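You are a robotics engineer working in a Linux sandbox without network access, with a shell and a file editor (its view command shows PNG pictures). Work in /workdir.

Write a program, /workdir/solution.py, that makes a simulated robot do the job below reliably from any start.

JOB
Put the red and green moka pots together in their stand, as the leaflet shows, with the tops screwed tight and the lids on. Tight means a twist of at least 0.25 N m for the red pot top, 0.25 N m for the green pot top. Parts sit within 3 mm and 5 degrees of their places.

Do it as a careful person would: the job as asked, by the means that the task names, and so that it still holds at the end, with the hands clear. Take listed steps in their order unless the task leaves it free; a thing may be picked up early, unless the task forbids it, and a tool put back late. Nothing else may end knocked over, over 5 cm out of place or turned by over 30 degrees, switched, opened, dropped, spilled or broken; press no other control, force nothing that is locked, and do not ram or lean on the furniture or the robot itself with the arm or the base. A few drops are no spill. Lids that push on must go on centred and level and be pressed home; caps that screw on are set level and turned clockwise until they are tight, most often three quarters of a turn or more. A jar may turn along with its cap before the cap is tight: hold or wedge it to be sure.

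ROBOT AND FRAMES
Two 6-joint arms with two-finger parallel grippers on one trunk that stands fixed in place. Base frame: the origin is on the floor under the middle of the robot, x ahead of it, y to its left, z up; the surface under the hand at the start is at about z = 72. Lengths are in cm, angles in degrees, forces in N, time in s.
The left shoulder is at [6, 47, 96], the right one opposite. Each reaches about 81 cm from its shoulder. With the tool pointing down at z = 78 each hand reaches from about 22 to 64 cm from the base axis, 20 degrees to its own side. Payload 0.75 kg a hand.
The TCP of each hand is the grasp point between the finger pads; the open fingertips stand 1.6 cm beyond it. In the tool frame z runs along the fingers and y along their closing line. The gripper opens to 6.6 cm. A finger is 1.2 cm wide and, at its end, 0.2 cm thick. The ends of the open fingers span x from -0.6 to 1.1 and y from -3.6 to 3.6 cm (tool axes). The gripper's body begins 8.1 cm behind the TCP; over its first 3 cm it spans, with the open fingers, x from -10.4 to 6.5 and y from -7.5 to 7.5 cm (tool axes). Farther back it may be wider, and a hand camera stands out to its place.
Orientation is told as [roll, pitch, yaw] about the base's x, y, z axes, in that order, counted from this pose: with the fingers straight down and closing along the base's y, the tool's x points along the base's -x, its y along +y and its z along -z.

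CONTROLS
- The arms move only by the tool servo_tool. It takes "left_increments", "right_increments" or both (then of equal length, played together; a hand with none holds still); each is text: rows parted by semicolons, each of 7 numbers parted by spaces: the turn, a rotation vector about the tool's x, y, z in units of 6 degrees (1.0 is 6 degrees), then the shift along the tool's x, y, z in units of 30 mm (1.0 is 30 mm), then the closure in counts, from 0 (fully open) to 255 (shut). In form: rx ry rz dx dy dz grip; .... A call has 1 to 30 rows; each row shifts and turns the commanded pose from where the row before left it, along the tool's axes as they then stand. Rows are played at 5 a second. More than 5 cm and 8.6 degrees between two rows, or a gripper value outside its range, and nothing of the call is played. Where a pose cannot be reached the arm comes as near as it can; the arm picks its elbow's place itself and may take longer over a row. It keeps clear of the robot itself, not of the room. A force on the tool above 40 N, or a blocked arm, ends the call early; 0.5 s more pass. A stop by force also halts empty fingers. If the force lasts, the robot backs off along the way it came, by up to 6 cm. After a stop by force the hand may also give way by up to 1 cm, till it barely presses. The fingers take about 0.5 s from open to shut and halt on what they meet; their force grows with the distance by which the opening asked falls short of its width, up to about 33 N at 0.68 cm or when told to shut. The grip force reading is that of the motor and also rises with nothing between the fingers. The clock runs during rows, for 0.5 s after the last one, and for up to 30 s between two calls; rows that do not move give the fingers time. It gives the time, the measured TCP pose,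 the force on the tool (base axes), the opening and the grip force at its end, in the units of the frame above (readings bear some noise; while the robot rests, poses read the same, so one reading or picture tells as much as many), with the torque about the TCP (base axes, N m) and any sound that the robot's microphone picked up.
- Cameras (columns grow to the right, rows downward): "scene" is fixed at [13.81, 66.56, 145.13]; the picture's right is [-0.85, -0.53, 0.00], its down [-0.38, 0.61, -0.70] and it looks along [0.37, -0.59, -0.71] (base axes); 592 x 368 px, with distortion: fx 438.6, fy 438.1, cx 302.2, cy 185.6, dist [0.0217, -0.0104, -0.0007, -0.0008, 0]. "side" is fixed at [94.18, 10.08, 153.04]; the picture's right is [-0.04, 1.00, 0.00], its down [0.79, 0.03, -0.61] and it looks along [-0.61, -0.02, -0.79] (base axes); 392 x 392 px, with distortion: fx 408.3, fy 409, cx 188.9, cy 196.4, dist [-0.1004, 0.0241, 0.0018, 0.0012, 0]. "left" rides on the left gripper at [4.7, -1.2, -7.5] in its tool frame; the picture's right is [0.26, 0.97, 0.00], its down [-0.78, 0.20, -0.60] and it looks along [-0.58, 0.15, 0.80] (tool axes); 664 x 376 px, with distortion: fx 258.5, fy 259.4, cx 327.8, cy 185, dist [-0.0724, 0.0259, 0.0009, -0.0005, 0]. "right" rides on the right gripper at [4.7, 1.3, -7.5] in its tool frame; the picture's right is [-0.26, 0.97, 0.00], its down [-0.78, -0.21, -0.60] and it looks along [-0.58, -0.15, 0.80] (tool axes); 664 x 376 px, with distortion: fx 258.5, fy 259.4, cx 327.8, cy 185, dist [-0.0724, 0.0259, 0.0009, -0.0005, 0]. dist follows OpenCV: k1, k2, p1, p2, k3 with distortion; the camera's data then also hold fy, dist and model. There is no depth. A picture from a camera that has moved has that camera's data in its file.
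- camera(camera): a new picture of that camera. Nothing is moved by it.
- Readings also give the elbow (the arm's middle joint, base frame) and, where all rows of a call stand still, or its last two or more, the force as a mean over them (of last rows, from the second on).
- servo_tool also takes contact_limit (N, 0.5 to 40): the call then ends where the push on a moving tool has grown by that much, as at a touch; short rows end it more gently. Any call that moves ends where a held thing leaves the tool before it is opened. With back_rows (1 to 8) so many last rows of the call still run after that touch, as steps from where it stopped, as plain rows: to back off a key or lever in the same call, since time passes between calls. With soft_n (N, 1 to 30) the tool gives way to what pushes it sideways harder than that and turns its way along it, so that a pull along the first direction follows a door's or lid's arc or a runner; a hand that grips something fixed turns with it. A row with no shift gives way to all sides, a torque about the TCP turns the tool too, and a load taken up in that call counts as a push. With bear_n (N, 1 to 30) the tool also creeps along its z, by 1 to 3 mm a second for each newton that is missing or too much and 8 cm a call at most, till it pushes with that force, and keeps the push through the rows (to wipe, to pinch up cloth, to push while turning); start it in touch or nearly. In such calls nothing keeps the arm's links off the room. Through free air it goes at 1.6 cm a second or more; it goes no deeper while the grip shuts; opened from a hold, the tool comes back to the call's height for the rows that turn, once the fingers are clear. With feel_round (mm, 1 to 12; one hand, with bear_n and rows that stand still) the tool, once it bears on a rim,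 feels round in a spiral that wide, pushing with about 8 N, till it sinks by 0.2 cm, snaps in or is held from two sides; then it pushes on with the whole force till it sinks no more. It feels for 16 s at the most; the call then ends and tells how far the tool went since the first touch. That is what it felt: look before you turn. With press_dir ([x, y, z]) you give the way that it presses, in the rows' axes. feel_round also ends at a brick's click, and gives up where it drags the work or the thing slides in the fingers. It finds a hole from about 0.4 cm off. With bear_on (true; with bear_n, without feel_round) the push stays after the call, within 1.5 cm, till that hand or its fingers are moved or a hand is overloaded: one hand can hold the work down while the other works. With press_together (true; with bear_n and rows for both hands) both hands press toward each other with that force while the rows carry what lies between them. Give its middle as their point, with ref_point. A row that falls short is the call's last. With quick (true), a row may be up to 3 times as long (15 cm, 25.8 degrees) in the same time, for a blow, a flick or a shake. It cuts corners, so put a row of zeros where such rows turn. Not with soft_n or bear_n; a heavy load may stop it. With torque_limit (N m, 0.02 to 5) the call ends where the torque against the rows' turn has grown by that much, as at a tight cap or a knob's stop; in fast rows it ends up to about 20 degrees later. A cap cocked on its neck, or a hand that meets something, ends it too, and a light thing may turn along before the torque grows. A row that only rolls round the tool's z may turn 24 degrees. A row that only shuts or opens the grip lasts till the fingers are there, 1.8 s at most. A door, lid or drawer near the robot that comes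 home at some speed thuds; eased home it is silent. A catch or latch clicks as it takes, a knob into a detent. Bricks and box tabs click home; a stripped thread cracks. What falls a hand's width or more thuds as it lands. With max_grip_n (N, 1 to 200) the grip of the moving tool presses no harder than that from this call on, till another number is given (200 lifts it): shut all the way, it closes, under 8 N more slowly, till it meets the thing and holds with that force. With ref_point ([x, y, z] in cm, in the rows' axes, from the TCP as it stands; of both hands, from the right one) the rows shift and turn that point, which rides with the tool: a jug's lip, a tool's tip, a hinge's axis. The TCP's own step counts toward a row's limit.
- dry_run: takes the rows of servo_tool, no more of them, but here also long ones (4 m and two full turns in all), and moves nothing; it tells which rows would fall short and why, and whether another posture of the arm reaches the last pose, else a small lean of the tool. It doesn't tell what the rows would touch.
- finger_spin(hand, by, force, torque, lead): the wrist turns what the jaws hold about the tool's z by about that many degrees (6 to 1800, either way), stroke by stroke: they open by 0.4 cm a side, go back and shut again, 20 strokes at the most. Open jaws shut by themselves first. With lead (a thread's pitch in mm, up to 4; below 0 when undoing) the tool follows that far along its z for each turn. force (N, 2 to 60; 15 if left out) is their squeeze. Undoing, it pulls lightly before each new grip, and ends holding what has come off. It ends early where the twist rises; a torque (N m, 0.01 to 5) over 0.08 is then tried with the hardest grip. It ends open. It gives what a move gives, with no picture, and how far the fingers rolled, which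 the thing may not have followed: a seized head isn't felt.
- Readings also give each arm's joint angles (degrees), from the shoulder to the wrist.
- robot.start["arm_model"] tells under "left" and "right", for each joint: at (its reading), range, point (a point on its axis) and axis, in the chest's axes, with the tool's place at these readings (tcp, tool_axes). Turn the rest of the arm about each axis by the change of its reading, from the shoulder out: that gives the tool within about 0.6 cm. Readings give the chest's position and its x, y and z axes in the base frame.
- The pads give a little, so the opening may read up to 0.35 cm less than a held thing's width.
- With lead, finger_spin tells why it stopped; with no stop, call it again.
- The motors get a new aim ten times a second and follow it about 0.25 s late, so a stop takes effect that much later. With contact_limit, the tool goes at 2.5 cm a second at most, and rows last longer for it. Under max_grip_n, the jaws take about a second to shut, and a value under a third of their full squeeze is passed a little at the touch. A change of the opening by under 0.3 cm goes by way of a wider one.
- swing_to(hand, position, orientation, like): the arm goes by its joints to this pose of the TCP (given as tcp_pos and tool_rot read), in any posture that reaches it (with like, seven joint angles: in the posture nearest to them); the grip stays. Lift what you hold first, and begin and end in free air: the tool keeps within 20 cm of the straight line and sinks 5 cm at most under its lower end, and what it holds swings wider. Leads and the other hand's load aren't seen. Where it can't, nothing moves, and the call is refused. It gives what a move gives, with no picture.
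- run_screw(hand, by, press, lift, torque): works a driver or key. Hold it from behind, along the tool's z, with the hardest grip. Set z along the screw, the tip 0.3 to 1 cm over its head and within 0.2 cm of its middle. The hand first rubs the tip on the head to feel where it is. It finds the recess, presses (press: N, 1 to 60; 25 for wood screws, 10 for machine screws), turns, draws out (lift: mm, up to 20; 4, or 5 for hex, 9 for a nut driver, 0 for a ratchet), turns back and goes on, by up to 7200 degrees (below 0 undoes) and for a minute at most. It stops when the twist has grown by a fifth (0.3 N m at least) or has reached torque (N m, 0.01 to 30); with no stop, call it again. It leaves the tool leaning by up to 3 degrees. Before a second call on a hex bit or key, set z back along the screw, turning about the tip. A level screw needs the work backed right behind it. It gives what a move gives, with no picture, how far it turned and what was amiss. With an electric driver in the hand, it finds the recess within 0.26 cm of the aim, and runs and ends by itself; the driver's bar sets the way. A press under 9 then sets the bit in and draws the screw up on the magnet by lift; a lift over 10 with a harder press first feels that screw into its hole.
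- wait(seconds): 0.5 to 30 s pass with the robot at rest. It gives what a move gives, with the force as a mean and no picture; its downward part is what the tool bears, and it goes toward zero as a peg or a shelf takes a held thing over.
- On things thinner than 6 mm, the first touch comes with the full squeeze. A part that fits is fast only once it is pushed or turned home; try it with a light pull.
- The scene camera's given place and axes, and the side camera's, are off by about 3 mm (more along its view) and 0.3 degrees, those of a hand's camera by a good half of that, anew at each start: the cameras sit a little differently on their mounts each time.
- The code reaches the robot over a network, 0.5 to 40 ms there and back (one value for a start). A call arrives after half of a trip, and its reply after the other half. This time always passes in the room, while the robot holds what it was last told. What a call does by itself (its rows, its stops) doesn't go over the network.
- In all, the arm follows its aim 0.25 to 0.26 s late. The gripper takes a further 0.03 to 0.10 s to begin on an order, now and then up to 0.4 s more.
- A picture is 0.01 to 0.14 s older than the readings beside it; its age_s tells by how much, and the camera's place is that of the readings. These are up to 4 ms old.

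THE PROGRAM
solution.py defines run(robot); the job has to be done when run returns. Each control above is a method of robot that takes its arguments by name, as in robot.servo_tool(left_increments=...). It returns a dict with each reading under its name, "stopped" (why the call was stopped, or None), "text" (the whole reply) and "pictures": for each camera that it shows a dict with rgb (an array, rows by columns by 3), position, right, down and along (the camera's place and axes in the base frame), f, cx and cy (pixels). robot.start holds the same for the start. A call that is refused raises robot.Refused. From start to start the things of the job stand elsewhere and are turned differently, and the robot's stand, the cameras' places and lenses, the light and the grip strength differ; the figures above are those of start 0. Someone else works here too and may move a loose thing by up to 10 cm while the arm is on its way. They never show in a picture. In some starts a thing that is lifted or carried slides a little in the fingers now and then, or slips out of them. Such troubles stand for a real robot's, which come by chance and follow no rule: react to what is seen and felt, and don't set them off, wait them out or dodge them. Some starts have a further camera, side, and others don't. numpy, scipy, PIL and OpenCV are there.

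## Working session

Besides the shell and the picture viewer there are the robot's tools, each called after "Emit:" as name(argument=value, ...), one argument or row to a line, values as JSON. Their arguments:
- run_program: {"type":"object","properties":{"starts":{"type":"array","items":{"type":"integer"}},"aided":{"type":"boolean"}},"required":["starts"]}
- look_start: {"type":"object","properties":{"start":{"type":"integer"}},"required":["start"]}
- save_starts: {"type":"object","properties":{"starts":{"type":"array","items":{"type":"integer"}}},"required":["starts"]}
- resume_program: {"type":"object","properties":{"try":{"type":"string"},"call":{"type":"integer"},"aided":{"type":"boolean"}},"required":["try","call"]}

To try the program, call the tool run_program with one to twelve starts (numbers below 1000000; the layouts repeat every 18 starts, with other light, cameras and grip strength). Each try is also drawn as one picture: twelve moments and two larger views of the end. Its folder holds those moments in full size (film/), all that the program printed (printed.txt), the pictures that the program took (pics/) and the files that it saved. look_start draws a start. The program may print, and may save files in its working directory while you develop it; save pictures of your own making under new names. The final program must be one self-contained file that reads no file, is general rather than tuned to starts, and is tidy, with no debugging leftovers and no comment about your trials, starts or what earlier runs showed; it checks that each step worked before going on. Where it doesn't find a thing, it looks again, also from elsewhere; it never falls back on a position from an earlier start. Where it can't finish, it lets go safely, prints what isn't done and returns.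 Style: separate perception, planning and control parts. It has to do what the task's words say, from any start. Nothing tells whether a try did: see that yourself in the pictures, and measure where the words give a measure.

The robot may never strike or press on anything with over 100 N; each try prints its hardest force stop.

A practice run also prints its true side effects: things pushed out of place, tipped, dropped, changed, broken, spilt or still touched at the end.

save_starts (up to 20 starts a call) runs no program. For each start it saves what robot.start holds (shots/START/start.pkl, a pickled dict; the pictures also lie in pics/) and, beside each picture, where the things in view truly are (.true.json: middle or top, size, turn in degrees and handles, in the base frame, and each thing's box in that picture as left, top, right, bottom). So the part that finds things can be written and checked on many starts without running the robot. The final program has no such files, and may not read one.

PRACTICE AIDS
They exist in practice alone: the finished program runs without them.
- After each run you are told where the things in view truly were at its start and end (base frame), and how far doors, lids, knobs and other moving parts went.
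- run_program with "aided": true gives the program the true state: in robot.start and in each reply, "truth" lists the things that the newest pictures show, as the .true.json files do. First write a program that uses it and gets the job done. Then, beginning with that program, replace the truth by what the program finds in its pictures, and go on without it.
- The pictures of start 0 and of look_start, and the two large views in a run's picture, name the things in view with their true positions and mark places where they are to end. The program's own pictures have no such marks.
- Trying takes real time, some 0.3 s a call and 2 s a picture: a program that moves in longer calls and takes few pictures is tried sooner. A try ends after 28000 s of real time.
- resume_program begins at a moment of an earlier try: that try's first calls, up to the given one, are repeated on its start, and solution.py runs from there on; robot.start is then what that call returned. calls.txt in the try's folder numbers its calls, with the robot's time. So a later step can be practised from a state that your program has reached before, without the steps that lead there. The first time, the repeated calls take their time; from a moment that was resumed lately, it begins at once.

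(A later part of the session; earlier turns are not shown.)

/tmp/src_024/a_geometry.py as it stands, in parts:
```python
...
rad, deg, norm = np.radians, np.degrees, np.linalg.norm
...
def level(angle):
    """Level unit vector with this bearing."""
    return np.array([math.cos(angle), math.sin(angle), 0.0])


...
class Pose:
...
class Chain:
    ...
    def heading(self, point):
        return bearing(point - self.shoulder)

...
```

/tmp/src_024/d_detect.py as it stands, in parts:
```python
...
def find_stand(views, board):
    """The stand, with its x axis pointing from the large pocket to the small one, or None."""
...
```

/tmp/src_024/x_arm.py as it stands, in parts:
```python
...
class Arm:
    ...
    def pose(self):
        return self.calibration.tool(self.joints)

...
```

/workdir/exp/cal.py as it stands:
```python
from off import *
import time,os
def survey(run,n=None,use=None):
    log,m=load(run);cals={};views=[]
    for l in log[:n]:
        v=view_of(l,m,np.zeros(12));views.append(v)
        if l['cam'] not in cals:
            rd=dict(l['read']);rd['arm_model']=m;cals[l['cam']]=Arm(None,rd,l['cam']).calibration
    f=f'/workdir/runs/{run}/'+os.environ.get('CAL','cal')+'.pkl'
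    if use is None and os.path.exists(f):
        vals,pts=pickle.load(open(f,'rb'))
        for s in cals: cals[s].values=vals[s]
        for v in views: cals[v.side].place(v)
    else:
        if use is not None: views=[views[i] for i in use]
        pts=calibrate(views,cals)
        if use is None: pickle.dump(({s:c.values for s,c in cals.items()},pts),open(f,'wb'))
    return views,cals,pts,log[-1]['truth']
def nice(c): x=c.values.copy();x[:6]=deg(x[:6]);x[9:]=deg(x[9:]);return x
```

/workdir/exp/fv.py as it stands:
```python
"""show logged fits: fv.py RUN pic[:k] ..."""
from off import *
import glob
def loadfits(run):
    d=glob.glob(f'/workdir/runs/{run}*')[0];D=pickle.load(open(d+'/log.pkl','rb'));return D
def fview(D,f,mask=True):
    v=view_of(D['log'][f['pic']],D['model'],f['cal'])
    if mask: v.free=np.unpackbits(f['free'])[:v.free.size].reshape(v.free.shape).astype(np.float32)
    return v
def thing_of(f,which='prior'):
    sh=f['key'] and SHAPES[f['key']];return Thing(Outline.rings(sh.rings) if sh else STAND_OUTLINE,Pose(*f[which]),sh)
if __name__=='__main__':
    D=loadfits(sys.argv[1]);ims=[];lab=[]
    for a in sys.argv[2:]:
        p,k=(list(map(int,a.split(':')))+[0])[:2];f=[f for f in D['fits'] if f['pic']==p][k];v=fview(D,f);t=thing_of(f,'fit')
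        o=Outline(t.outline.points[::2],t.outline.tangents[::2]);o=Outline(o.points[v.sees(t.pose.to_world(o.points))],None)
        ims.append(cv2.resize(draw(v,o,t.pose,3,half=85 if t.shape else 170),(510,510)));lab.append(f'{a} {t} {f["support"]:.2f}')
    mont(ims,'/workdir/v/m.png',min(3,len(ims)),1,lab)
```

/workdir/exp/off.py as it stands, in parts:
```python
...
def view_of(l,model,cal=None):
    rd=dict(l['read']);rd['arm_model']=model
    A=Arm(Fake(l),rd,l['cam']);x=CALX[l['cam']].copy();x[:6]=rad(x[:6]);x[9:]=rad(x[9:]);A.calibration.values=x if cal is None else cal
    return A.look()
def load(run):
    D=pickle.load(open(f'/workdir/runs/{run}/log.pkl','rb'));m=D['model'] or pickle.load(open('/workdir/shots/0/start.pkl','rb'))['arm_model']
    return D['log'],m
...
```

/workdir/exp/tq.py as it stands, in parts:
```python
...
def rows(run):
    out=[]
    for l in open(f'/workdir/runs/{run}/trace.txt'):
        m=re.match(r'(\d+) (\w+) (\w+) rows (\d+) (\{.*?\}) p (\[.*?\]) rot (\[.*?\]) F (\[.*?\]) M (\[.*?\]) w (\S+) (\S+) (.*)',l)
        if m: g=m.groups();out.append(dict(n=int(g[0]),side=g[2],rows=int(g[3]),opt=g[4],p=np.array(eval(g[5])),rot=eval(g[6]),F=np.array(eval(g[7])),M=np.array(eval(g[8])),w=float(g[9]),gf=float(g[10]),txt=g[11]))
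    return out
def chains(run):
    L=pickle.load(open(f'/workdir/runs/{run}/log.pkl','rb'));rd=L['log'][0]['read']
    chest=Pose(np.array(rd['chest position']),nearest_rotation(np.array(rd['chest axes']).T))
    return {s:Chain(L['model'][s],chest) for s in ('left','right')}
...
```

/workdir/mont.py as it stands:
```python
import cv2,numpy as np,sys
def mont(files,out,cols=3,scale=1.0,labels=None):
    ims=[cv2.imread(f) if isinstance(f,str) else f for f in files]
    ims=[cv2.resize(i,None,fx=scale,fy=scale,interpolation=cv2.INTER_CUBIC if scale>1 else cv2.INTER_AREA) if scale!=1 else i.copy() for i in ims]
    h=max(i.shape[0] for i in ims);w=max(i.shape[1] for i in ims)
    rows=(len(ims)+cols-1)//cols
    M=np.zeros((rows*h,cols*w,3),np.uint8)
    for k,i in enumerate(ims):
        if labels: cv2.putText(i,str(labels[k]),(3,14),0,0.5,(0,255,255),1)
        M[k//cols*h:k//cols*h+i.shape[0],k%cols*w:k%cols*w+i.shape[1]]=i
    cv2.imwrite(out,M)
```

```bash
cd /workdir; for r in 024_start36 024_start52 024_start39 026_start40 026_start41 027_start5{4,5,6,7,8,9} 027_start6{0,1,2}; do echo $r; grep -E "^pick|sink left|let_go" runs/$r/log.txt | awk '/^pick/{n=$2" "$3" "$4" "$5" "$6; k=0} /sink left/{k++; if(k==2) s=$0} /let_go/{print n, "|", s, "|", $0}' | sed -E 's/p \[[^]]*\]//; s/M \[[^]]*\]//; s/\[[0-9]+ #[0-9]+\] [a-z_]+\/let_go [a-z]+ [a-z]+ \[[^]]*\]//; s/\| true \[[^]]*\]//' | grep -E "gasket|plate" | cut -c1-260; done
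```

```text
024_start36
large gasket left lean 0 |   sink left 0.62 12 [-0.07  0.06]  F [-0.3, -0.1, 9.8]  w 5.21 11.7 |    d [-0.05  0.03  0.11] tilt [0.4 0.2] sup 0.82 seen 1.00   off [-0.28  0.28  0.05] t0 y-123.0
small gasket left lean 3 |   sink left 0.63 18 [-0.01 -0.06]  F [-4.5, 4.7, 9.4]  w 4.38 12.1 |    d [-0.   -0.01  0.04] tilt [ 0.  -0.4] sup 0.80 seen 1.00   off [-0.15  0.31 -0.01] t0 y-130.0
large plate left lean 0 |   sink left 0.60 15 [-0.09  0.01]  F [-3.2, 1.7, 9.4]  w 1.09 10.8 |    d [-0.06 -0.    0.08] tilt [ 0.1 -0.4] sup 0.55 seen 0.86   off [-0.34  0.2  -0.  ] t0 y-106.0
small plate right lean 21 |   sink left 0.67 6 [-0.04 -0.07]  F [1.1, 3.0, 7.8]  w 1.11 11.1 |    d [-0.1  -0.06 -0.  ] tilt [-1.  -0.6] sup 0.60 seen 1.00   off [-0.14  0.16 -0.02] t0 y-75.0
024_start52
large gasket left lean 0 |   sink left 0.57 12 [-0.08  0.07]  F [-0.2, 1.2, 13.0]  w 5.21 10.3 |    d [0.   0.14 0.04] tilt [-0.3  0.7] sup 0.74 seen 1.00   off [-0.22  0.05  0.1 ] t0 y-105.0
small gasket left lean 0 |   sink left 0.63 11 [-0.04  0.06]  F [0.2, -0.3, 10.7]  w 4.48 9.9 |    d [ 0.04  0.01 -0.04] tilt [-0.3  0.5] sup 0.72 seen 1.00   off [-0.16 -0.01  0.07] t0 y-90.0
large plate left lean 0 |   sink left 0.55 9 [-0.02 -0.01]  F [2.3, -2.2, 11.1]  w 1.09 12.1 |    d [-0.02 -0.01 -0.01] tilt [-0.2  1.2] sup 0.73 seen 0.86   off [-0.23  0.03  0.03] t0 y-104.0
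small plate left lean 6 |   sink left 0.61 20 [-0.09  0.08]  F [3.4, -2.0, 10.5]  w 1.11 10.4 |    d [ 0.06 -0.07 -0.05] tilt [-0.5  1. ] sup 0.70 seen 0.91   off [-0.1  -0.03  0.05] t0 y-91.0
024_start39
large gasket right lean 9 |   sink left 0.59 12 [-0.06 -0.11]  F [0.7, 0.6, 10.1]  w 5.29 9.4 |    d [-0.04  0.03 -0.01] tilt [-0.1  0.3] sup 0.83 seen 1.00   off [0.28 0.41 0.15] t0 y153.0
large gasket left lean 0 |   sink left 0.59 14 [-0.08  0.07]  F [1.4, -0.7, 8.6]  w 5.22 10.0 |    d [-0.03  0.04  0.11] tilt [-0.6 -0.3] sup 0.83 seen 1.00   off [0.19 0.51 0.28] t0 y177.0
small gasket left lean 0 |   sink left 0.46 15 [0.02 0.1 ]  F [3.4, -4.4, 7.8]  w 4.52 10.1 |    d [-0.04  0.07  0.15] tilt [-0.6 -0. ] sup 0.85 seen 1.00   off [0.25 0.59 0.19] t0 y36.0
large plate left lean 0 |   sink left 0.62 12 [-0.12  0.  ]  F [-1.5, 0.3, 8.4]  w 1.09 11.1 |    d [-0.11 -0.04  0.  ] tilt [ 0.1 -0.2] sup 0.47 seen 0.89   off [0.16 0.49 0.2 ] t0 y-104.0
small plate right lean 21 |   sink left 0.34 12 [-0.04 -0.06]  F [4.2, 6.9, 16.4]  w 1.1 11.0 |    d [-0.01 -0.13  0.18] tilt [ 0.3 -1.4] sup 0.52 seen 1.00   off [0.36 0.47 0.1 ] t0 y-76.0
026_start40
026_start41
027_start54
small gasket left lean 9 |   sink left 0.59 8 [-0.11  0.11]  F [4.5, -3.6, 9.3]  w 4.48 10.0 |    d [-0.12  0.03  0.05] tilt [ 0.5 -0.2] sup 0.71 seen 1.00   off [-0.32  0.32 -0.02] t0 y-171.0
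small plate right lean 21 |   sink left 0.53 11 [-0.08 -0.02]  F [-3.3, -7.1, 8.8]  w 1.09 12.1 |    d [ 0.03  0.03 -0.11] tilt [ 0.3 -0.3] sup 0.55 seen 1.00   off [-0.18  0.36 -0.24] t0 y-72.0
027_start55
small gasket left lean 15 |   sink left 0.63 11 [-0.14  0.11]  F [0.6, -0.3, 10.1]  w 4.5 9.9 |    d [-0.02  0.07 -0.11] tilt [-0.7  0.9] sup 0.72 seen 1.00   off [ 0.28  0.29 -0.  ] t0 y32.0
small plate right lean 18 |   sink left 0.54 17 [ 0.01 -0.08]  F [-4.3, -6.6, 10.3]  w 1.1 12.4 |    d [-0.09 -0.08  0.06] tilt [-0.3  0.2] sup 0.45 seen 1.00   off [0.13 0.3  0.08] t0 y-75.0
027_start56
small gasket left lean 3 |   sink left 0.66 6 [-0.06 -0.03]  F [5.2, -6.3, 9.8]  w 4.49 10.3 |    d [ 0.02 -0.02 -0.04] tilt [-0.4  0.3] sup 0.72 seen 1.00   off [ 0.88  0.29 -0.15] t0 y131.0
small plate right lean 12 |   sink left 0.58 7 [-0.11 -0.11]  F [2.1, 2.7, 7.8]  w 1.1 12.1 |    d [-0.1  -0.12  0.01] tilt [-0.5  0.7] sup 0.74 seen 1.00   off [ 0.73  0.35 -0.18] t0 y-70.0
027_start57
small gasket left lean 0 |   sink left 0.52 17 [-0.04  0.06]  F [-2.7, 2.8, 8.6]  w 4.47 11.6 |    d [-0.02  0.02  0.14] tilt [-0.3 -0.3] sup 0.72 seen 1.00   off [0.2  0.54 0.3 ] t0 y36.0
small plate right lean 21 |   sink left 0.67 6 [-0.08 -0.13]  F [8.6, 11.8, 10.0]  w 1.08 10.6 |    d [-0.19 -0.12  0.09] tilt [-1.2 -1.1] sup 0.84 seen 1.00   off [0.18 0.45 0.4 ] t0 y-82.0
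027_start58
small gasket left lean 0 |   sink left 0.58 14 [-0.05  0.11]  F [1.6, -2.5, 11.9]  w 4.44 10.7 |    d [ 0.01  0.14 -0.09] tilt [-1.  -0.1] sup 0.69 seen 1.00   off [ 0.08  0.25 -0.12] t0 y-86.0
small plate right lean 21 |   sink left 0.56 16 [-0.07 -0.06]  F [-0.2, -0.6, 9.6]  w 1.14 10.3 |    d [-0.05 -0.04 -0.01] tilt [-2.4  0.9] sup 0.67 seen 1.00   off [ 0.07  0.34 -0.06] t0 y-89.0
027_start59
small gasket left lean 3 |   sink left 0.56 19 [-0.02  0.01]  F [-0.9, 0.6, 9.0]  w 4.48 9.7 |    d [-0.   -0.05  0.07] tilt [-0.1  0.1] sup 0.83 seen 1.00   off [-0.3   0.21 -0.03] t0 y66.0
small plate right lean 18 |   sink left 0.68 7 [-0.04 -0.12]  F [0.9, 0.1, 8.5]  w 1.11 11.8 |    d [-0.04 -0.07 -0.13] tilt [-0.1 -1.7] sup 0.76 seen 1.00   off [-0.18  0.16 -0.11] t0 y-70.0
027_start60
small gasket left lean 0 |   sink left 0.64 9 [-0.    0.02]  F [1.3, -1.1, 10.2]  w 4.41 10.5 |    d [ 0.04  0.03 -0.03] tilt [-0.5 -0.1] sup 0.84 seen 1.00   off [ 0.06 -0.42 -0.07] t0 y114.0
small plate right lean 15 |   sink left 0.51 5 [-0.02 -0.09]  F [6.2, 9.7, 9.8]  w 1.11 11.4 |    d [-0.14 -0.07  0.08] tilt [ 0.6 -0.6] sup 0.52 seen 0.97   off [ 0.13 -0.47 -0.08] t0 y-63.0
027_start61
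small gasket left lean 3 |   sink left 0.69 6 [-0.11  0.05]  F [6.7, -8.3, 9.5]  w 4.49 10.1 |    d [-0.02  0.07  0.01] tilt [ 2.5 -1.6] sup 0.80 seen 1.00   off [-0.45  0.2  -0.  ] t4 y151.0
small plate right lean 18 |   sink left 0.62 9 [-0.16 -0.2 ]  F [4.0, 5.2, 14.4]  w 1.1 10.5 |    d [-0.18 -0.13  0.07] tilt [ 0.8 -1.5] sup 0.79 seen 1.00   off [-0.4   0.23 -0.01] t0 y-89.0
027_start62
small gasket right lean 0 |   sink left 0.69 6 [-0.07 -0.07]  F [-6.5, -10.5, 10.0]  w 4.5 10.2 |    d [ 0.05  0.05 -0.04] tilt [-0.1  0.1] sup 0.89 seen 1.00   off [0.2 0.1 0.1] t0 y124.0
small gasket left lean 3 |   sink left 0.55 12 [-0.08  0.13]  F [5.7, -7.0, 9.4]  w 4.49 10.4 |    d [-0.15  0.06  0.03] tilt [-0.5  0.4] sup 0.72 seen 1.00   off [0.21 0.07 0.03] t0 y138.0
small plate right lean 21 |   sink left 0.61 16 [-0.12 -0.18]  F [-2.6, -4.1, 7.8]  w 1.09 12.7 |    d [-0.05 -0.04  0.11] tilt [ 0.3 -0.1] sup 0.36 seen 1.00 NONE  off [ 0.23 -0.03  0.17] t0 y-74.0
```

```bash
cd /workdir; cat fv.py; python3 fv.py 027_start62 44 && echo ok
```

```text
cat: fv.py: No such file or directory
python3.13: can't open file '/workdir/fv.py': [Errno 2] No such file or directory
```

View /workdir/v/m.png

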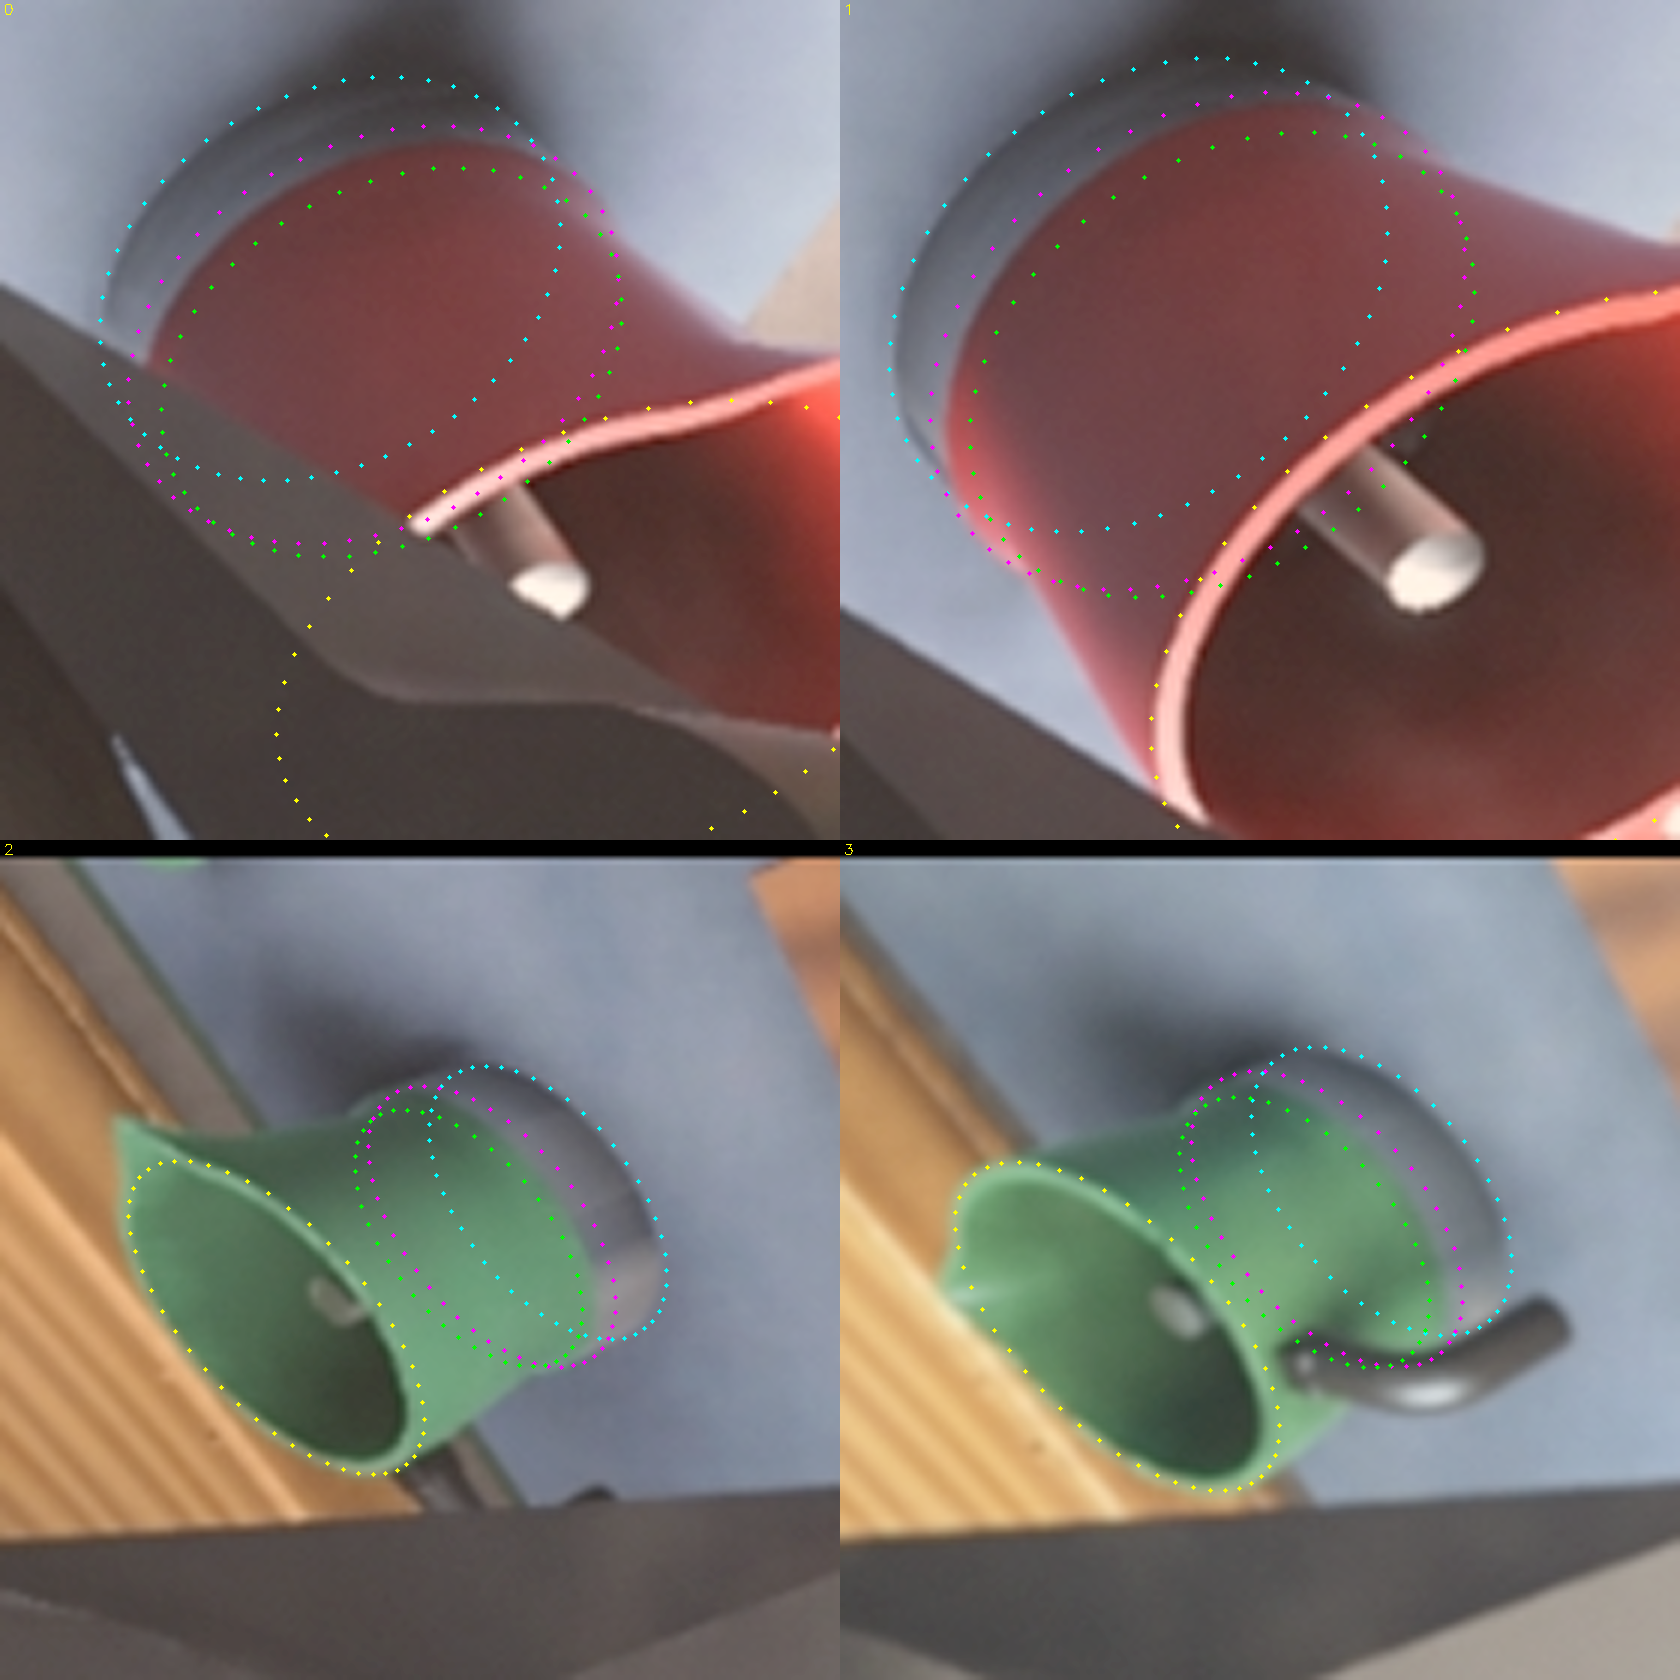

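```bash
cd /workdir; cat exp/fv.py; echo; cat exp/pv.py; cat exp/refit.py; ls exp; cd exp; python3 fv.py 027_start62 44 && echo ok
```

```text
"""show logged fits: fv.py RUN pic[:k] ..."""
from off import *
import glob
def loadfits(run):
    d=glob.glob(f'/workdir/runs/{run}*')[0];D=pickle.load(open(d+'/log.pkl','rb'));return D
def fview(D,f,mask=True):
    v=view_of(D['log'][f['pic']],D['model'],f['cal'])
    if mask: v.free=np.unpackbits(f['free'])[:v.free.size].reshape(v.free.shape).astype(np.float32)
    return v
def thing_of(f,which='prior'):
    sh=f['key'] and SHAPES[f['key']];return Thing(Outline.rings(sh.rings) if sh else STAND_OUTLINE,Pose(*f[which]),sh)
if __name__=='__main__':
    D=loadfits(sys.argv[1]);ims=[];lab=[]
    for a in sys.argv[2:]:
        p,k=(list(map(int,a.split(':')))+[0])[:2];f=[f for f in D['fits'] if f['pic']==p][k];v=fview(D,f);t=thing_of(f,'fit')
        o=Outline(t.outline.points[::2],t.outline.tangents[::2]);o=Outline(o.points[v.sees(t.pose.to_world(o.points))],None)
        ims.append(cv2.resize(draw(v,o,t.pose,3,half=85 if t.shape else 170),(510,510)));lab.append(f'{a} {t} {f["support"]:.2f}')
    mont(ims,'/workdir/v/m.png',min(3,len(ims)),1,lab)

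"""show logged pictures: pv.py RUN ids"""
from fv import *
D=loadfits(sys.argv[1]);ids=list(map(int,sys.argv[2:]))
mont([D['log'][i]['pic']['rgb'][:,:,::-1].copy() for i in ids],'/workdir/v/m.png',2,1,ids)
"""re-run measure on logged fits"""
from fv import *
import off
_f=off.fit_outline;AL=[]
def ff(*a,**k): AL.append(_f(*a,**k));return AL[-1]
off.fit_outline=ff
KW={'check_hold':dict(span=.6,rise=.3,tilt=.03),'pick':dict(tilt=.02),'let_go':dict(rise=.3,tilt=.05)}
for run in sys.argv[1:]:
    D=loadfits(run)
    for f in D['fits']:
        v=fview(D,f);t=thing_of(f);AL.clear();r=off.measure(v,t,**(f.get('kw') or KW.get(f['who'],{})));b=next((x for x in AL if x.pose is r),None) or max(AL,key=lambda x:x.support)
        T=D['log'][f['pic']]['truth'];c=foot(T,f['key']) if f['key'] else at_height(T['pot stand']['centre'],73.2)
        print(f['pic'],'%-12s %-14s'%(f['who'],t),'off',b.pose.point-c,'tilt %.1f'%deg(b.pose.tilt),'sup %.2f was %.2f'%(b.support,f['support']),np.array([x.support for x in AL]))
a2.py
a3.py
a4.py
ba.py
cal.py
dbg.py
det.py
dims.py
e1.py
e10.py
e11.py
e12.py
e13.py
e2.py
e3.py
e4.py
e5.py
e6.py
e7.py
e8.py
e9.py
ev.py
fing.py
fit.py
fv.py
geo.py
go.py
h5.py
j1.py
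k1.py
k2.py
k3.py
lib0.py
lib1.py
lib2.py
logm.py
off.py
pba.py
plan.py
prof.py
pv.py
q1.py
q2.py
q3.py
q4.py
refit.py
rel.py
s1.py
s2.py
side.py
side2.py
sub.py
sup.py
tq.py
tq2.py
vis.py
ok
```

View /workdir/v/m.png

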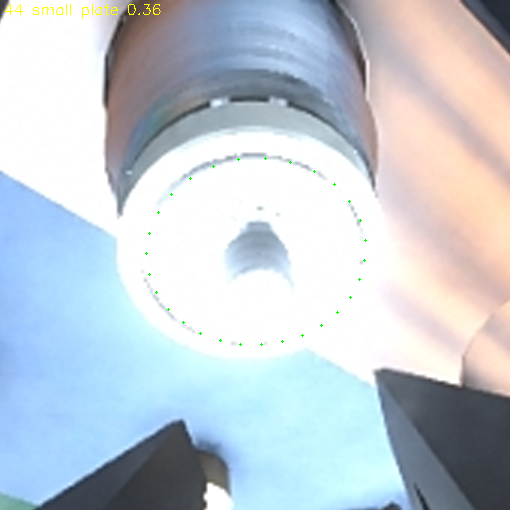

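```bash
cd /workdir; cat exp/off.py; cat exp/sup.py | head -30
```

```text
"""offline: load the core + a log, rebuild views"""
import sys,pickle
sys.path.insert(0,'/workdir')
from mont import mont
exec(''.join(open('/workdir/'+f).read() for f in open('/workdir/src/ORDER').read().split()+['exp/dbg.py']))
class Fake:
    def __init__(s,l): s.l=l
    def camera(s,camera): return {'pictures':{camera:s.l['pic']}}
def view_of(l,model,cal=None):
    rd=dict(l['read']);rd['arm_model']=model
    A=Arm(Fake(l),rd,l['cam']);x=CALX[l['cam']].copy();x[:6]=rad(x[:6]);x[9:]=rad(x[9:]);A.calibration.values=x if cal is None else cal
    return A.look()
def load(run):
    D=pickle.load(open(f'/workdir/runs/{run}/log.pkl','rb'));m=D['model'] or pickle.load(open('/workdir/shots/0/start.pkl','rb'))['arm_model']
    return D['log'],m
def draw(v,outl,pose,scale=3,crop=None,half=110):
    im=cv2.resize(v.rgb[:,:,::-1],None,fx=scale,fy=scale,interpolation=cv2.INTER_CUBIC)
    px=v.project(pose.to_world(outl.points))
    for p in px: cv2.circle(im,tuple(((p+.5)*scale-.5).round().astype(int)),1,(0,255,0),-1)
    c=(px.mean(0) if crop is None else np.array(crop))*scale
    im=cv2.copyMakeBorder(im,*[half*scale]*4,cv2.BORDER_CONSTANT);c=c.astype(int)
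    return im[c[1]:c[1]+2*half*scale,c[0]:c[0]+2*half*scale]

NAMES={('boiler','large'):'large boiler',('boiler','small'):'small boiler',('funnel','large'):'large filled funnel',('funnel','small'):'small filled funnel',('gasket','large'):'large gasket',('gasket','small'):'small gasket',('plate','large'):'large filter plate',('plate','small'):'small filter plate',('top','large'):'red pot top',('top','small'):'green pot top',('lid','large'):'red pot lid',('lid','small'):'green pot lid'}
def foot(T,key):
    t=T[NAMES[key]];c=at_height(t['centre'],t['foot_top_z'][0])
    return c+1.6*level(rad(t['yaw'])) if key[0]=='top' else c
from cal import *
import off
_f=off.fit_outline;AL=[]
def ff(*a,**k): AL.append(_f(*a,**k));return AL[-1]
off.fit_outline=ff
for run in sys.argv[1:]:
    views,cals,info,T=survey(run);B=find_board(views);S=find_stand(views,B.pose);B.pose.point[2]=S.pose.point[2];AL.clear()
    F=find_parts(views,B.pose,list(SHAPES.values()));print(run,len(F),np.array([x.support for x in AL]))
```

```bash
cd /workdir; tail -32 runs/024_start39/log.txt | cut -c1-230; cat runs/024_start39/printed.txt | cut -c1-300 | head -40; grep -h "stand" runs/0{24,26,27}*/log.txt | grep -E "SETBACK|NONE" | cut -c1-220
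```

```text
  settle True 0 [-0.03  0.04 -5.7 ] [-0.13 -0.2   0.29]
  sink left 0.01 14 [-0.01  0.02] p [40.53  7.17 82.28] F [1.5, -1.4, 2.6] M [0.18, 0.1, -0.06] w 6.59 0.0
  grip (0.0, 200) p [40.56  7.17 82.22] F [-1.0, -0.3, 5.9] M [0.02, -0.05, -0.03] w 5.14 32.7 
  press 11.0 1 p [40.57  7.18 81.99] F [4.1, -4.4, 16.4] M [0.19, 0.17, -0.11] w 5.14 32.8 tilt 0.1
  roll 330 did 329 {'torque_limit': 0.12} # 828 p [40.44  7.3  81.52] F [-3.3, 1.6, 10.8] M [-0.21, -0.39, 0.09] w 5.12 31.8 tilt 0.5 
  grip (6.5,) p [40.39  7.33 81.21] F [-2.8, 2.6, 1.9] M [0.16, 0.23, 0.01] w 6.5 0.0 
  rise 14 [ 0.04 -0.09  5.55] 
  [83 #847] screw/look_at_top small top [40.43  7.28 79.16] d [-0.08  0.09 -0.27] tilt [-0.2  0. ] sup 0.76 seen 1.00  | true [40.2  6.7 79. ] off [0.28 0.56 0.16] t0 y-25.0
  settle True 0 [ 0.01  0.   -5.8 ] [-0.22 -0.2  -0.32]
  sink left -0.08 15 [ 0.03 -0.05] p [40.37  7.34 81.93] F [-0.6, 0.9, 3.1] M [0.16, 0.13, 0.01] w 6.5 0.1
  grip (0.0, 200) p [40.38  7.28 81.92] F [-4.8, 5.2, 2.7] M [-0.02, -0.22, 0.01] w 5.19 32.9 
  press 11.0 1 p [40.32  7.27 81.59] F [-1.8, 2.1, 16.4] M [0.17, 0.1, -0.05] w 5.16 32.2 tilt 0.5
  roll 219 did 218 {'torque_limit': 0.12} # 866 p [40.37  7.25 81.32] F [4.1, -6.1, 12.5] M [0.28, 0.04, 0.08] w 5.12 31.5 tilt 0.6 
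  grip (6.5,) p [40.32  7.26 81.25] F [-4.2, 4.9, 1.1] M [-0.17, -0.2, -0.02] w 6.45 0.1 
  rise 13 [-0.05 -0.26  5.35] 
  [84 #884] screw/look_at_top small top [40.3   7.29 78.99] d [-0.1   0.   -0.17] tilt [-0.2 -0.5] sup 0.84 seen 1.00  | true [40.   6.7 78.8] off [0.3  0.61 0.19] t0 y112.0
  settle True 0 [-0.06 -0.06 -5.92] [-0.17 -0.34  0.07]
  sink left 0.02 15 [ 0.03 -0.01] p [40.25  7.25 81.86] F [2.4, -1.8, 2.6] M [0.2, 0.15, 0.02] w 6.45 0.1
  grip (0.0, 200) p [40.26  7.26 81.83] F [-1.6, 2.4, 6.2] M [0.12, -0.05, -0.02] w 5.21 33.4 
  press 11.0 1 p [40.24  7.27 81.76] F [-2.6, 5.5, 15.6] M [-0.11, -0.24, 0.01] w 5.21 32.9 tilt 0.2
  roll 332 did 9 {'torque_limit': 0.12} # 903 p [40.25  7.27 81.72] F [5.8, -6.1, 1.3] M [0.25, 0.19, -0.15] w 5.19 32.8 tilt 0.2 stopped in row 3 (left hand): the torque grew by the amount asked; the commanded pose is n
  press 21.0 5 p [39.87  8.49 77.99] F [6.7, -2.8, 27.7] M [-0.15, -0.82, -0.03] w 4.92 31.0 tilt 4.0
  roll 7 did 6 {'rest': 2} # 909 p [39.95  8.73 78.02] F [1.2, 2.3, 28.3] M [-0.49, -1.08, 0.27] w 4.83 27.3 tilt 4.4 
  roll 7 did 7 {'rest': 2} # 910 p [40.09  8.93 78.02] F [7.8, -2.9, 30.6] M [-0.32, -0.84, 0.27] w 4.78 31.1 tilt 4.6 
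  roll 7 did 8 {'rest': 2} # 911 p [40.31  9.21 78.03] F [11.6, -2.9, 32.8] M [-0.11, -0.9, 0.13] w 4.54 31.4 tilt 4.7 
  roll 7 did 7 {'rest': 2} # 912 p [40.52  9.4  78.06] F [7.2, 3.9, 30.5] M [-0.29, -0.85, 0.2] w 4.42 28.2 tilt 4.8 
  roll 7 did 6 {'rest': 2} # 913 p [40.69  9.49 78.06] F [10.1, 1.3, 30.2] M [0.15, -0.77, 0.58] w 4.33 31.9 tilt 4.6 
  roll 162 did 159 {} # 915 p [39.97  8.84 78.  ] F [0.1, -7.8, 2.2] M [-0.09, -0.15, 0.32] w 3.79 28.7 tilt 4.3 
  grip (6.5,) p [39.95  8.81 78.01] F [2.0, -2.0, -0.3] M [0.1, 0.04, -0.05] w 6.5 0.0 
  rise 12 [ 0.04 -0.03  5.5 ] 
  [85 #932] screw/look_at_top small top [40.79  7.77 78.97] d [ 0.5   0.54 -0.02] tilt [-0.1 -0.1] sup 0.22 seen 1.00 NONE | true [39.1 11.4 78.8] off [ 1.64 -3.62  0.17] t0 y-70.0
!! SETBACK 1 the small top isn't where it was | lost small top
Setback: the small top isn't where it was
Setback: the small top isn't where it was
Stopped: the stand can't be found
Not done: the large lid isn't in its place; the small lid isn't in its place
calls 1033 pics 135 t 1164.9 real 1394
!! SETBACK 1 the fingers met something on their way to the stand | lost None
  [23 #62] check_stand/measure_stand stand [45.23  8.9  73.18] d [ 0.74 -0.44  0.04] tilt [-0.  0.] sup 0.11 seen 0.52 NONE | true [48.4 13.1 73.2] off [-3.17 -4.2  -0.02] t0 y-91.0
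!! SETBACK 2 the stand isn't where it was | lost stand
```

```bash
cd /workdir/exp; python3 - <<'EOF'
from fv import *
D=loadfits('024_start39');cal={}
for f in D['fits']: cal[D['log'][f['pic']]['cam']]=f['cal']
S=pickle.load(open('/workdir/runs/024_start39/states.pkl','rb'));s=S[max(S)]
print(s['stand'][0],deg(Pose(*s['stand']).yaw),D['log'][-1]['truth']['pot stand'])
board=Pose(*s['board'])
import off
_f=off.fit_outline;AL=[]
def ff(*a,**k): AL.append(_f(*a,**k));return AL[-1]
off.fit_outline=ff
for ids in (range(86,91),range(87,91),range(91,113)):
    V=[view_of(D['log'][i],D['model'],s['arms'][D['log'][i]['cam']][0]) for i in ids];AL.clear()
    r=find_stand(V,board);print([(a.pose.point,deg(a.pose.yaw).round(),a.support.round(2)) for a in AL])
mont([D['log'][i]['pic']['rgb'][:,:,::-1].copy() for i in range(87,91)],'/workdir/v/m.png',2,1,range(87,91))
EOF
```

```text
[40.47 13.06 73.38] -88.33860999222416 {'name': 'pot stand', 'centre': [39.7, 17.3, 74.4], 'size': [21.0, 8.4, 2.4], 'yaw': -95.0, 'tilt': 0, 'foot_top_z': [73.2, 75.6]}
[(array([20.53, 24.44, 73.48]), np.float64(91.0), np.float64(0.22)), (array([20.4 , 24.66, 73.29]), np.float64(-89.0), np.float64(0.24))]
[(array([19.83, -1.98, 73.38]), np.float64(90.0), np.float64(0.24)), (array([19.86, -2.45, 73.38]), np.float64(-89.0), np.float64(0.24))]
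[(array([ 54.41, -17.22,  72.77]), np.float64(-1.0), np.float64(0.22)), (array([ 54.51, -17.27,  72.72]), np.float64(180.0), np.float64(0.21))]
```

View /workdir/v/m.png

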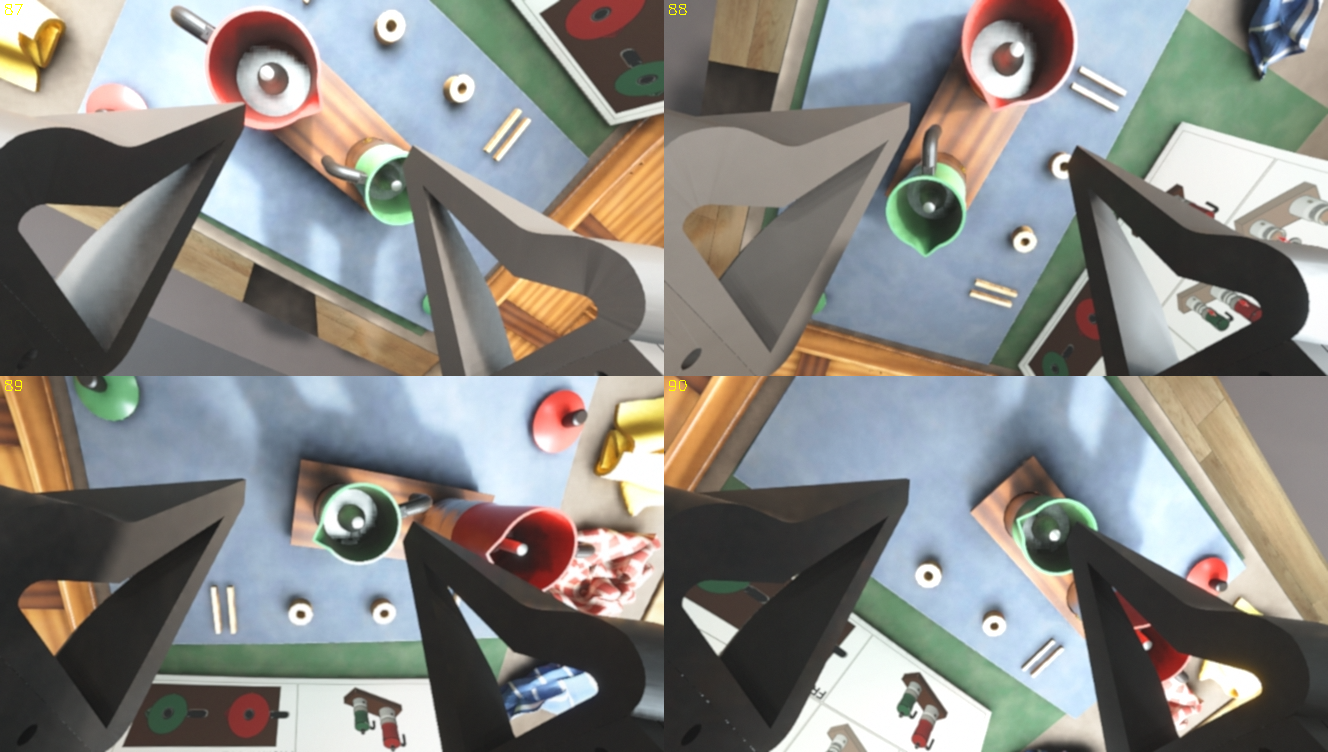

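```bash
cd /workdir; grep -H "SETBACK" runs/0{23,24,26,27}*/log.txt | cut -c1-170; for r in 025_start52 025_start39 025_start36 025_start38; do echo $r; grep "SETBACK" runs/$r/log.txt | cut -c1-100 | sed -E 's/SETBACK [0-9]+//' | sort | uniq -c; grep -c "^pick" runs/$r/log.txt; done
```

```text
runs/023_start2/log.txt:!! SETBACK the stand isn't where it was | lost stand
runs/024_start38/log.txt:!! SETBACK 1 the large gasket didn't go in | lost None
runs/024_start38/log.txt:!! SETBACK 2 the large gasket isn't in the hand as it was | lost large gasket
runs/024_start38/log.txt:!! SETBACK 3 the large gasket didn't stay where it was put | lost large gasket
runs/024_start39/log.txt:!! SETBACK 1 the small top isn't where it was | lost small top
runs/024_start39/log.txt:!! SETBACK 1 the small top isn't where it was | lost small top
runs/026_start52/log.txt:!! SETBACK 1 the small top slipped out of the fingers | lost small top
runs/027_start54/log.txt:!! SETBACK 1 the fingers met something on their way to the stand | lost None
runs/027_start54/log.txt:!! SETBACK 2 the stand isn't where it was | lost stand
runs/027_start62/log.txt:!! SETBACK 1 the small plate didn't stay where it was put | lost small plate
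025_start52
      1 !!  the small top slipped out of the fingers | lost small top
75
025_start39
      4 !!  the small top slipped out of the fingers | lost small top
245
025_start36
      3 !!  the fingers met something on their way to the small top | lost None
      1 !!  the small top didn't stay where it was put | lost small top
      2 !!  the small top isn't where it was | lost small top
495
025_start38
548
```

```bash
cd /workdir; python3 - <<'EOF'
import sys;sys.path.insert(0,'exp')
from tq import *
for run in ['025_start52','025_start39','026_start52','026_start39','024_start52','024_start39']:
    R=rows(run);k=0
    for i,(a,b) in enumerate(zip(R,R[1:])):
        if a['gf']>5 and a['w']>1 and b['w']<a['w']-0.25 and 'max_grip' not in b['opt'] and a['side']==b['side'] and b['gf']>3:
            k+=1
            if k<14: print(run,b['n'],'rows',b['rows'],a['p'],'->',b['p'],'w',a['w'],b['w'],'next',[r['w'] for r in R[i+2:i+6]],b['txt'][:60])
EOF
```

```text
025_start52 4605 rows 1 [41.67  4.82 80.28] -> [41.01  5.28 77.87] w 5.28 0.55 next [0.55, 0.55, 0.55, 0.55] []
025_start39 5242 rows 6 [27.92  0.43 79.82] -> [27.76  0.9  82.33] w 5.23 0.0 next [0.0, 0.0, 0.0, 0.0] ['stopped in row 6 (left hand): the held thing left the tool
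025_start39 7568 rows 6 [27.87  0.33 80.05] -> [27.75  0.43 81.75] w 5.21 0.01 next [0.01, 0.01, 0.01, 0.01] ['stopped in row 6 (left hand): the held thing left the tool
025_start39 10015 rows 6 [27.82  0.53 79.58] -> [27.48  0.56 81.69] w 5.18 0.0 next [0.0, 0.0, 0.0, 0.0] ['stopped in row 6 (left hand): the held thing left the tool
025_start39 13097 rows 6 [27.83  0.65 79.69] -> [27.51  0.34 81.22] w 5.21 0.92 next [0.92, 0.92, 0.92, 0.92] []
026_start52 130 rows 13 [42.09  6.27 80.01] -> [44.69 18.02 88.11] w 5.23 0.0 next [0.0, 0.0, 0.0, 0.0] ['stopped in row 12 (left hand): the held thing left the too
024_start39 914 rows 2 [40.37  9.09 78.06] -> [40.6   9.17 78.28] w 4.33 3.93 next [3.79, 3.79, 6.5, 6.5] []
```

```bash
cd /workdir; python3 - <<'EOF'
import sys;sys.path.insert(0,'exp')
from tq import *
D=[]
for run in ['024_start36','024_start52','024_start38','024_start39','026_start40','026_start41']+['027_start%d'%i for i in range(54,63)]:
    R=rows(run);C=chains(run)
    for i,r in enumerate(R):
        if 'max_grip' in r['opt'] and r['gf']>3 and R[i-1]['gf']<2:
            j=i-1
            while R[j]['rows']==1 and R[j]['opt']=='{}': j-=1
            for k in range(j,i):
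                q=R[k];c=C[q['side']];h=level(c.heading(q['p']));D.append((q['F'][2],q['F']@h,norm((q['p']-c.shoulder)[:2]),i-k,q['w']))
D=np.array(D);print(len(D))
for k in (0,.12,.22,.3):
    p=D[:,0]-k*D[:,1];print(k,np.percentile(p,[1,10,50,90,99,99.8,100]),'sd',p.std())
for lo,hi in ((20,35),(35,45),(45,55),(55,62),(62,80)):
    d=D[(D[:,2]>=lo)&(D[:,2]<hi)];p=d[:,0]-.2*d[:,1];print(lo,hi,len(d),np.percentile(p,[1,10,50,90,99,100]))
EOF
```

```text
1846
0 [-0.76  1.6   3.2   4.2   5.2   5.83  6.4 ] sd 1.1342007202031874
0.12 [-2.25  1.71  3.15  4.26  5.42  6.11  7.45] sd 1.3306278805726885
0.22 [-3.91  1.5   3.09  4.59  6.85  7.87  9.24] sd 1.7544993897224643
0.3 [-5.45  1.18  2.99  5.01  8.32  9.48 10.67] sd 2.1717013508156566
20 35 77 [1.16 2.61 4.   4.88 5.96 6.2 ]
35 45 307 [1.74 2.58 3.49 4.59 5.3  5.95]
45 55 664 [1.04 2.11 3.09 4.11 5.07 6.49]
55 62 644 [-4.62 -1.14  2.6   4.13  5.81  7.04]
62 80 154 [0.34 1.58 3.75 6.68 8.   8.88]
```

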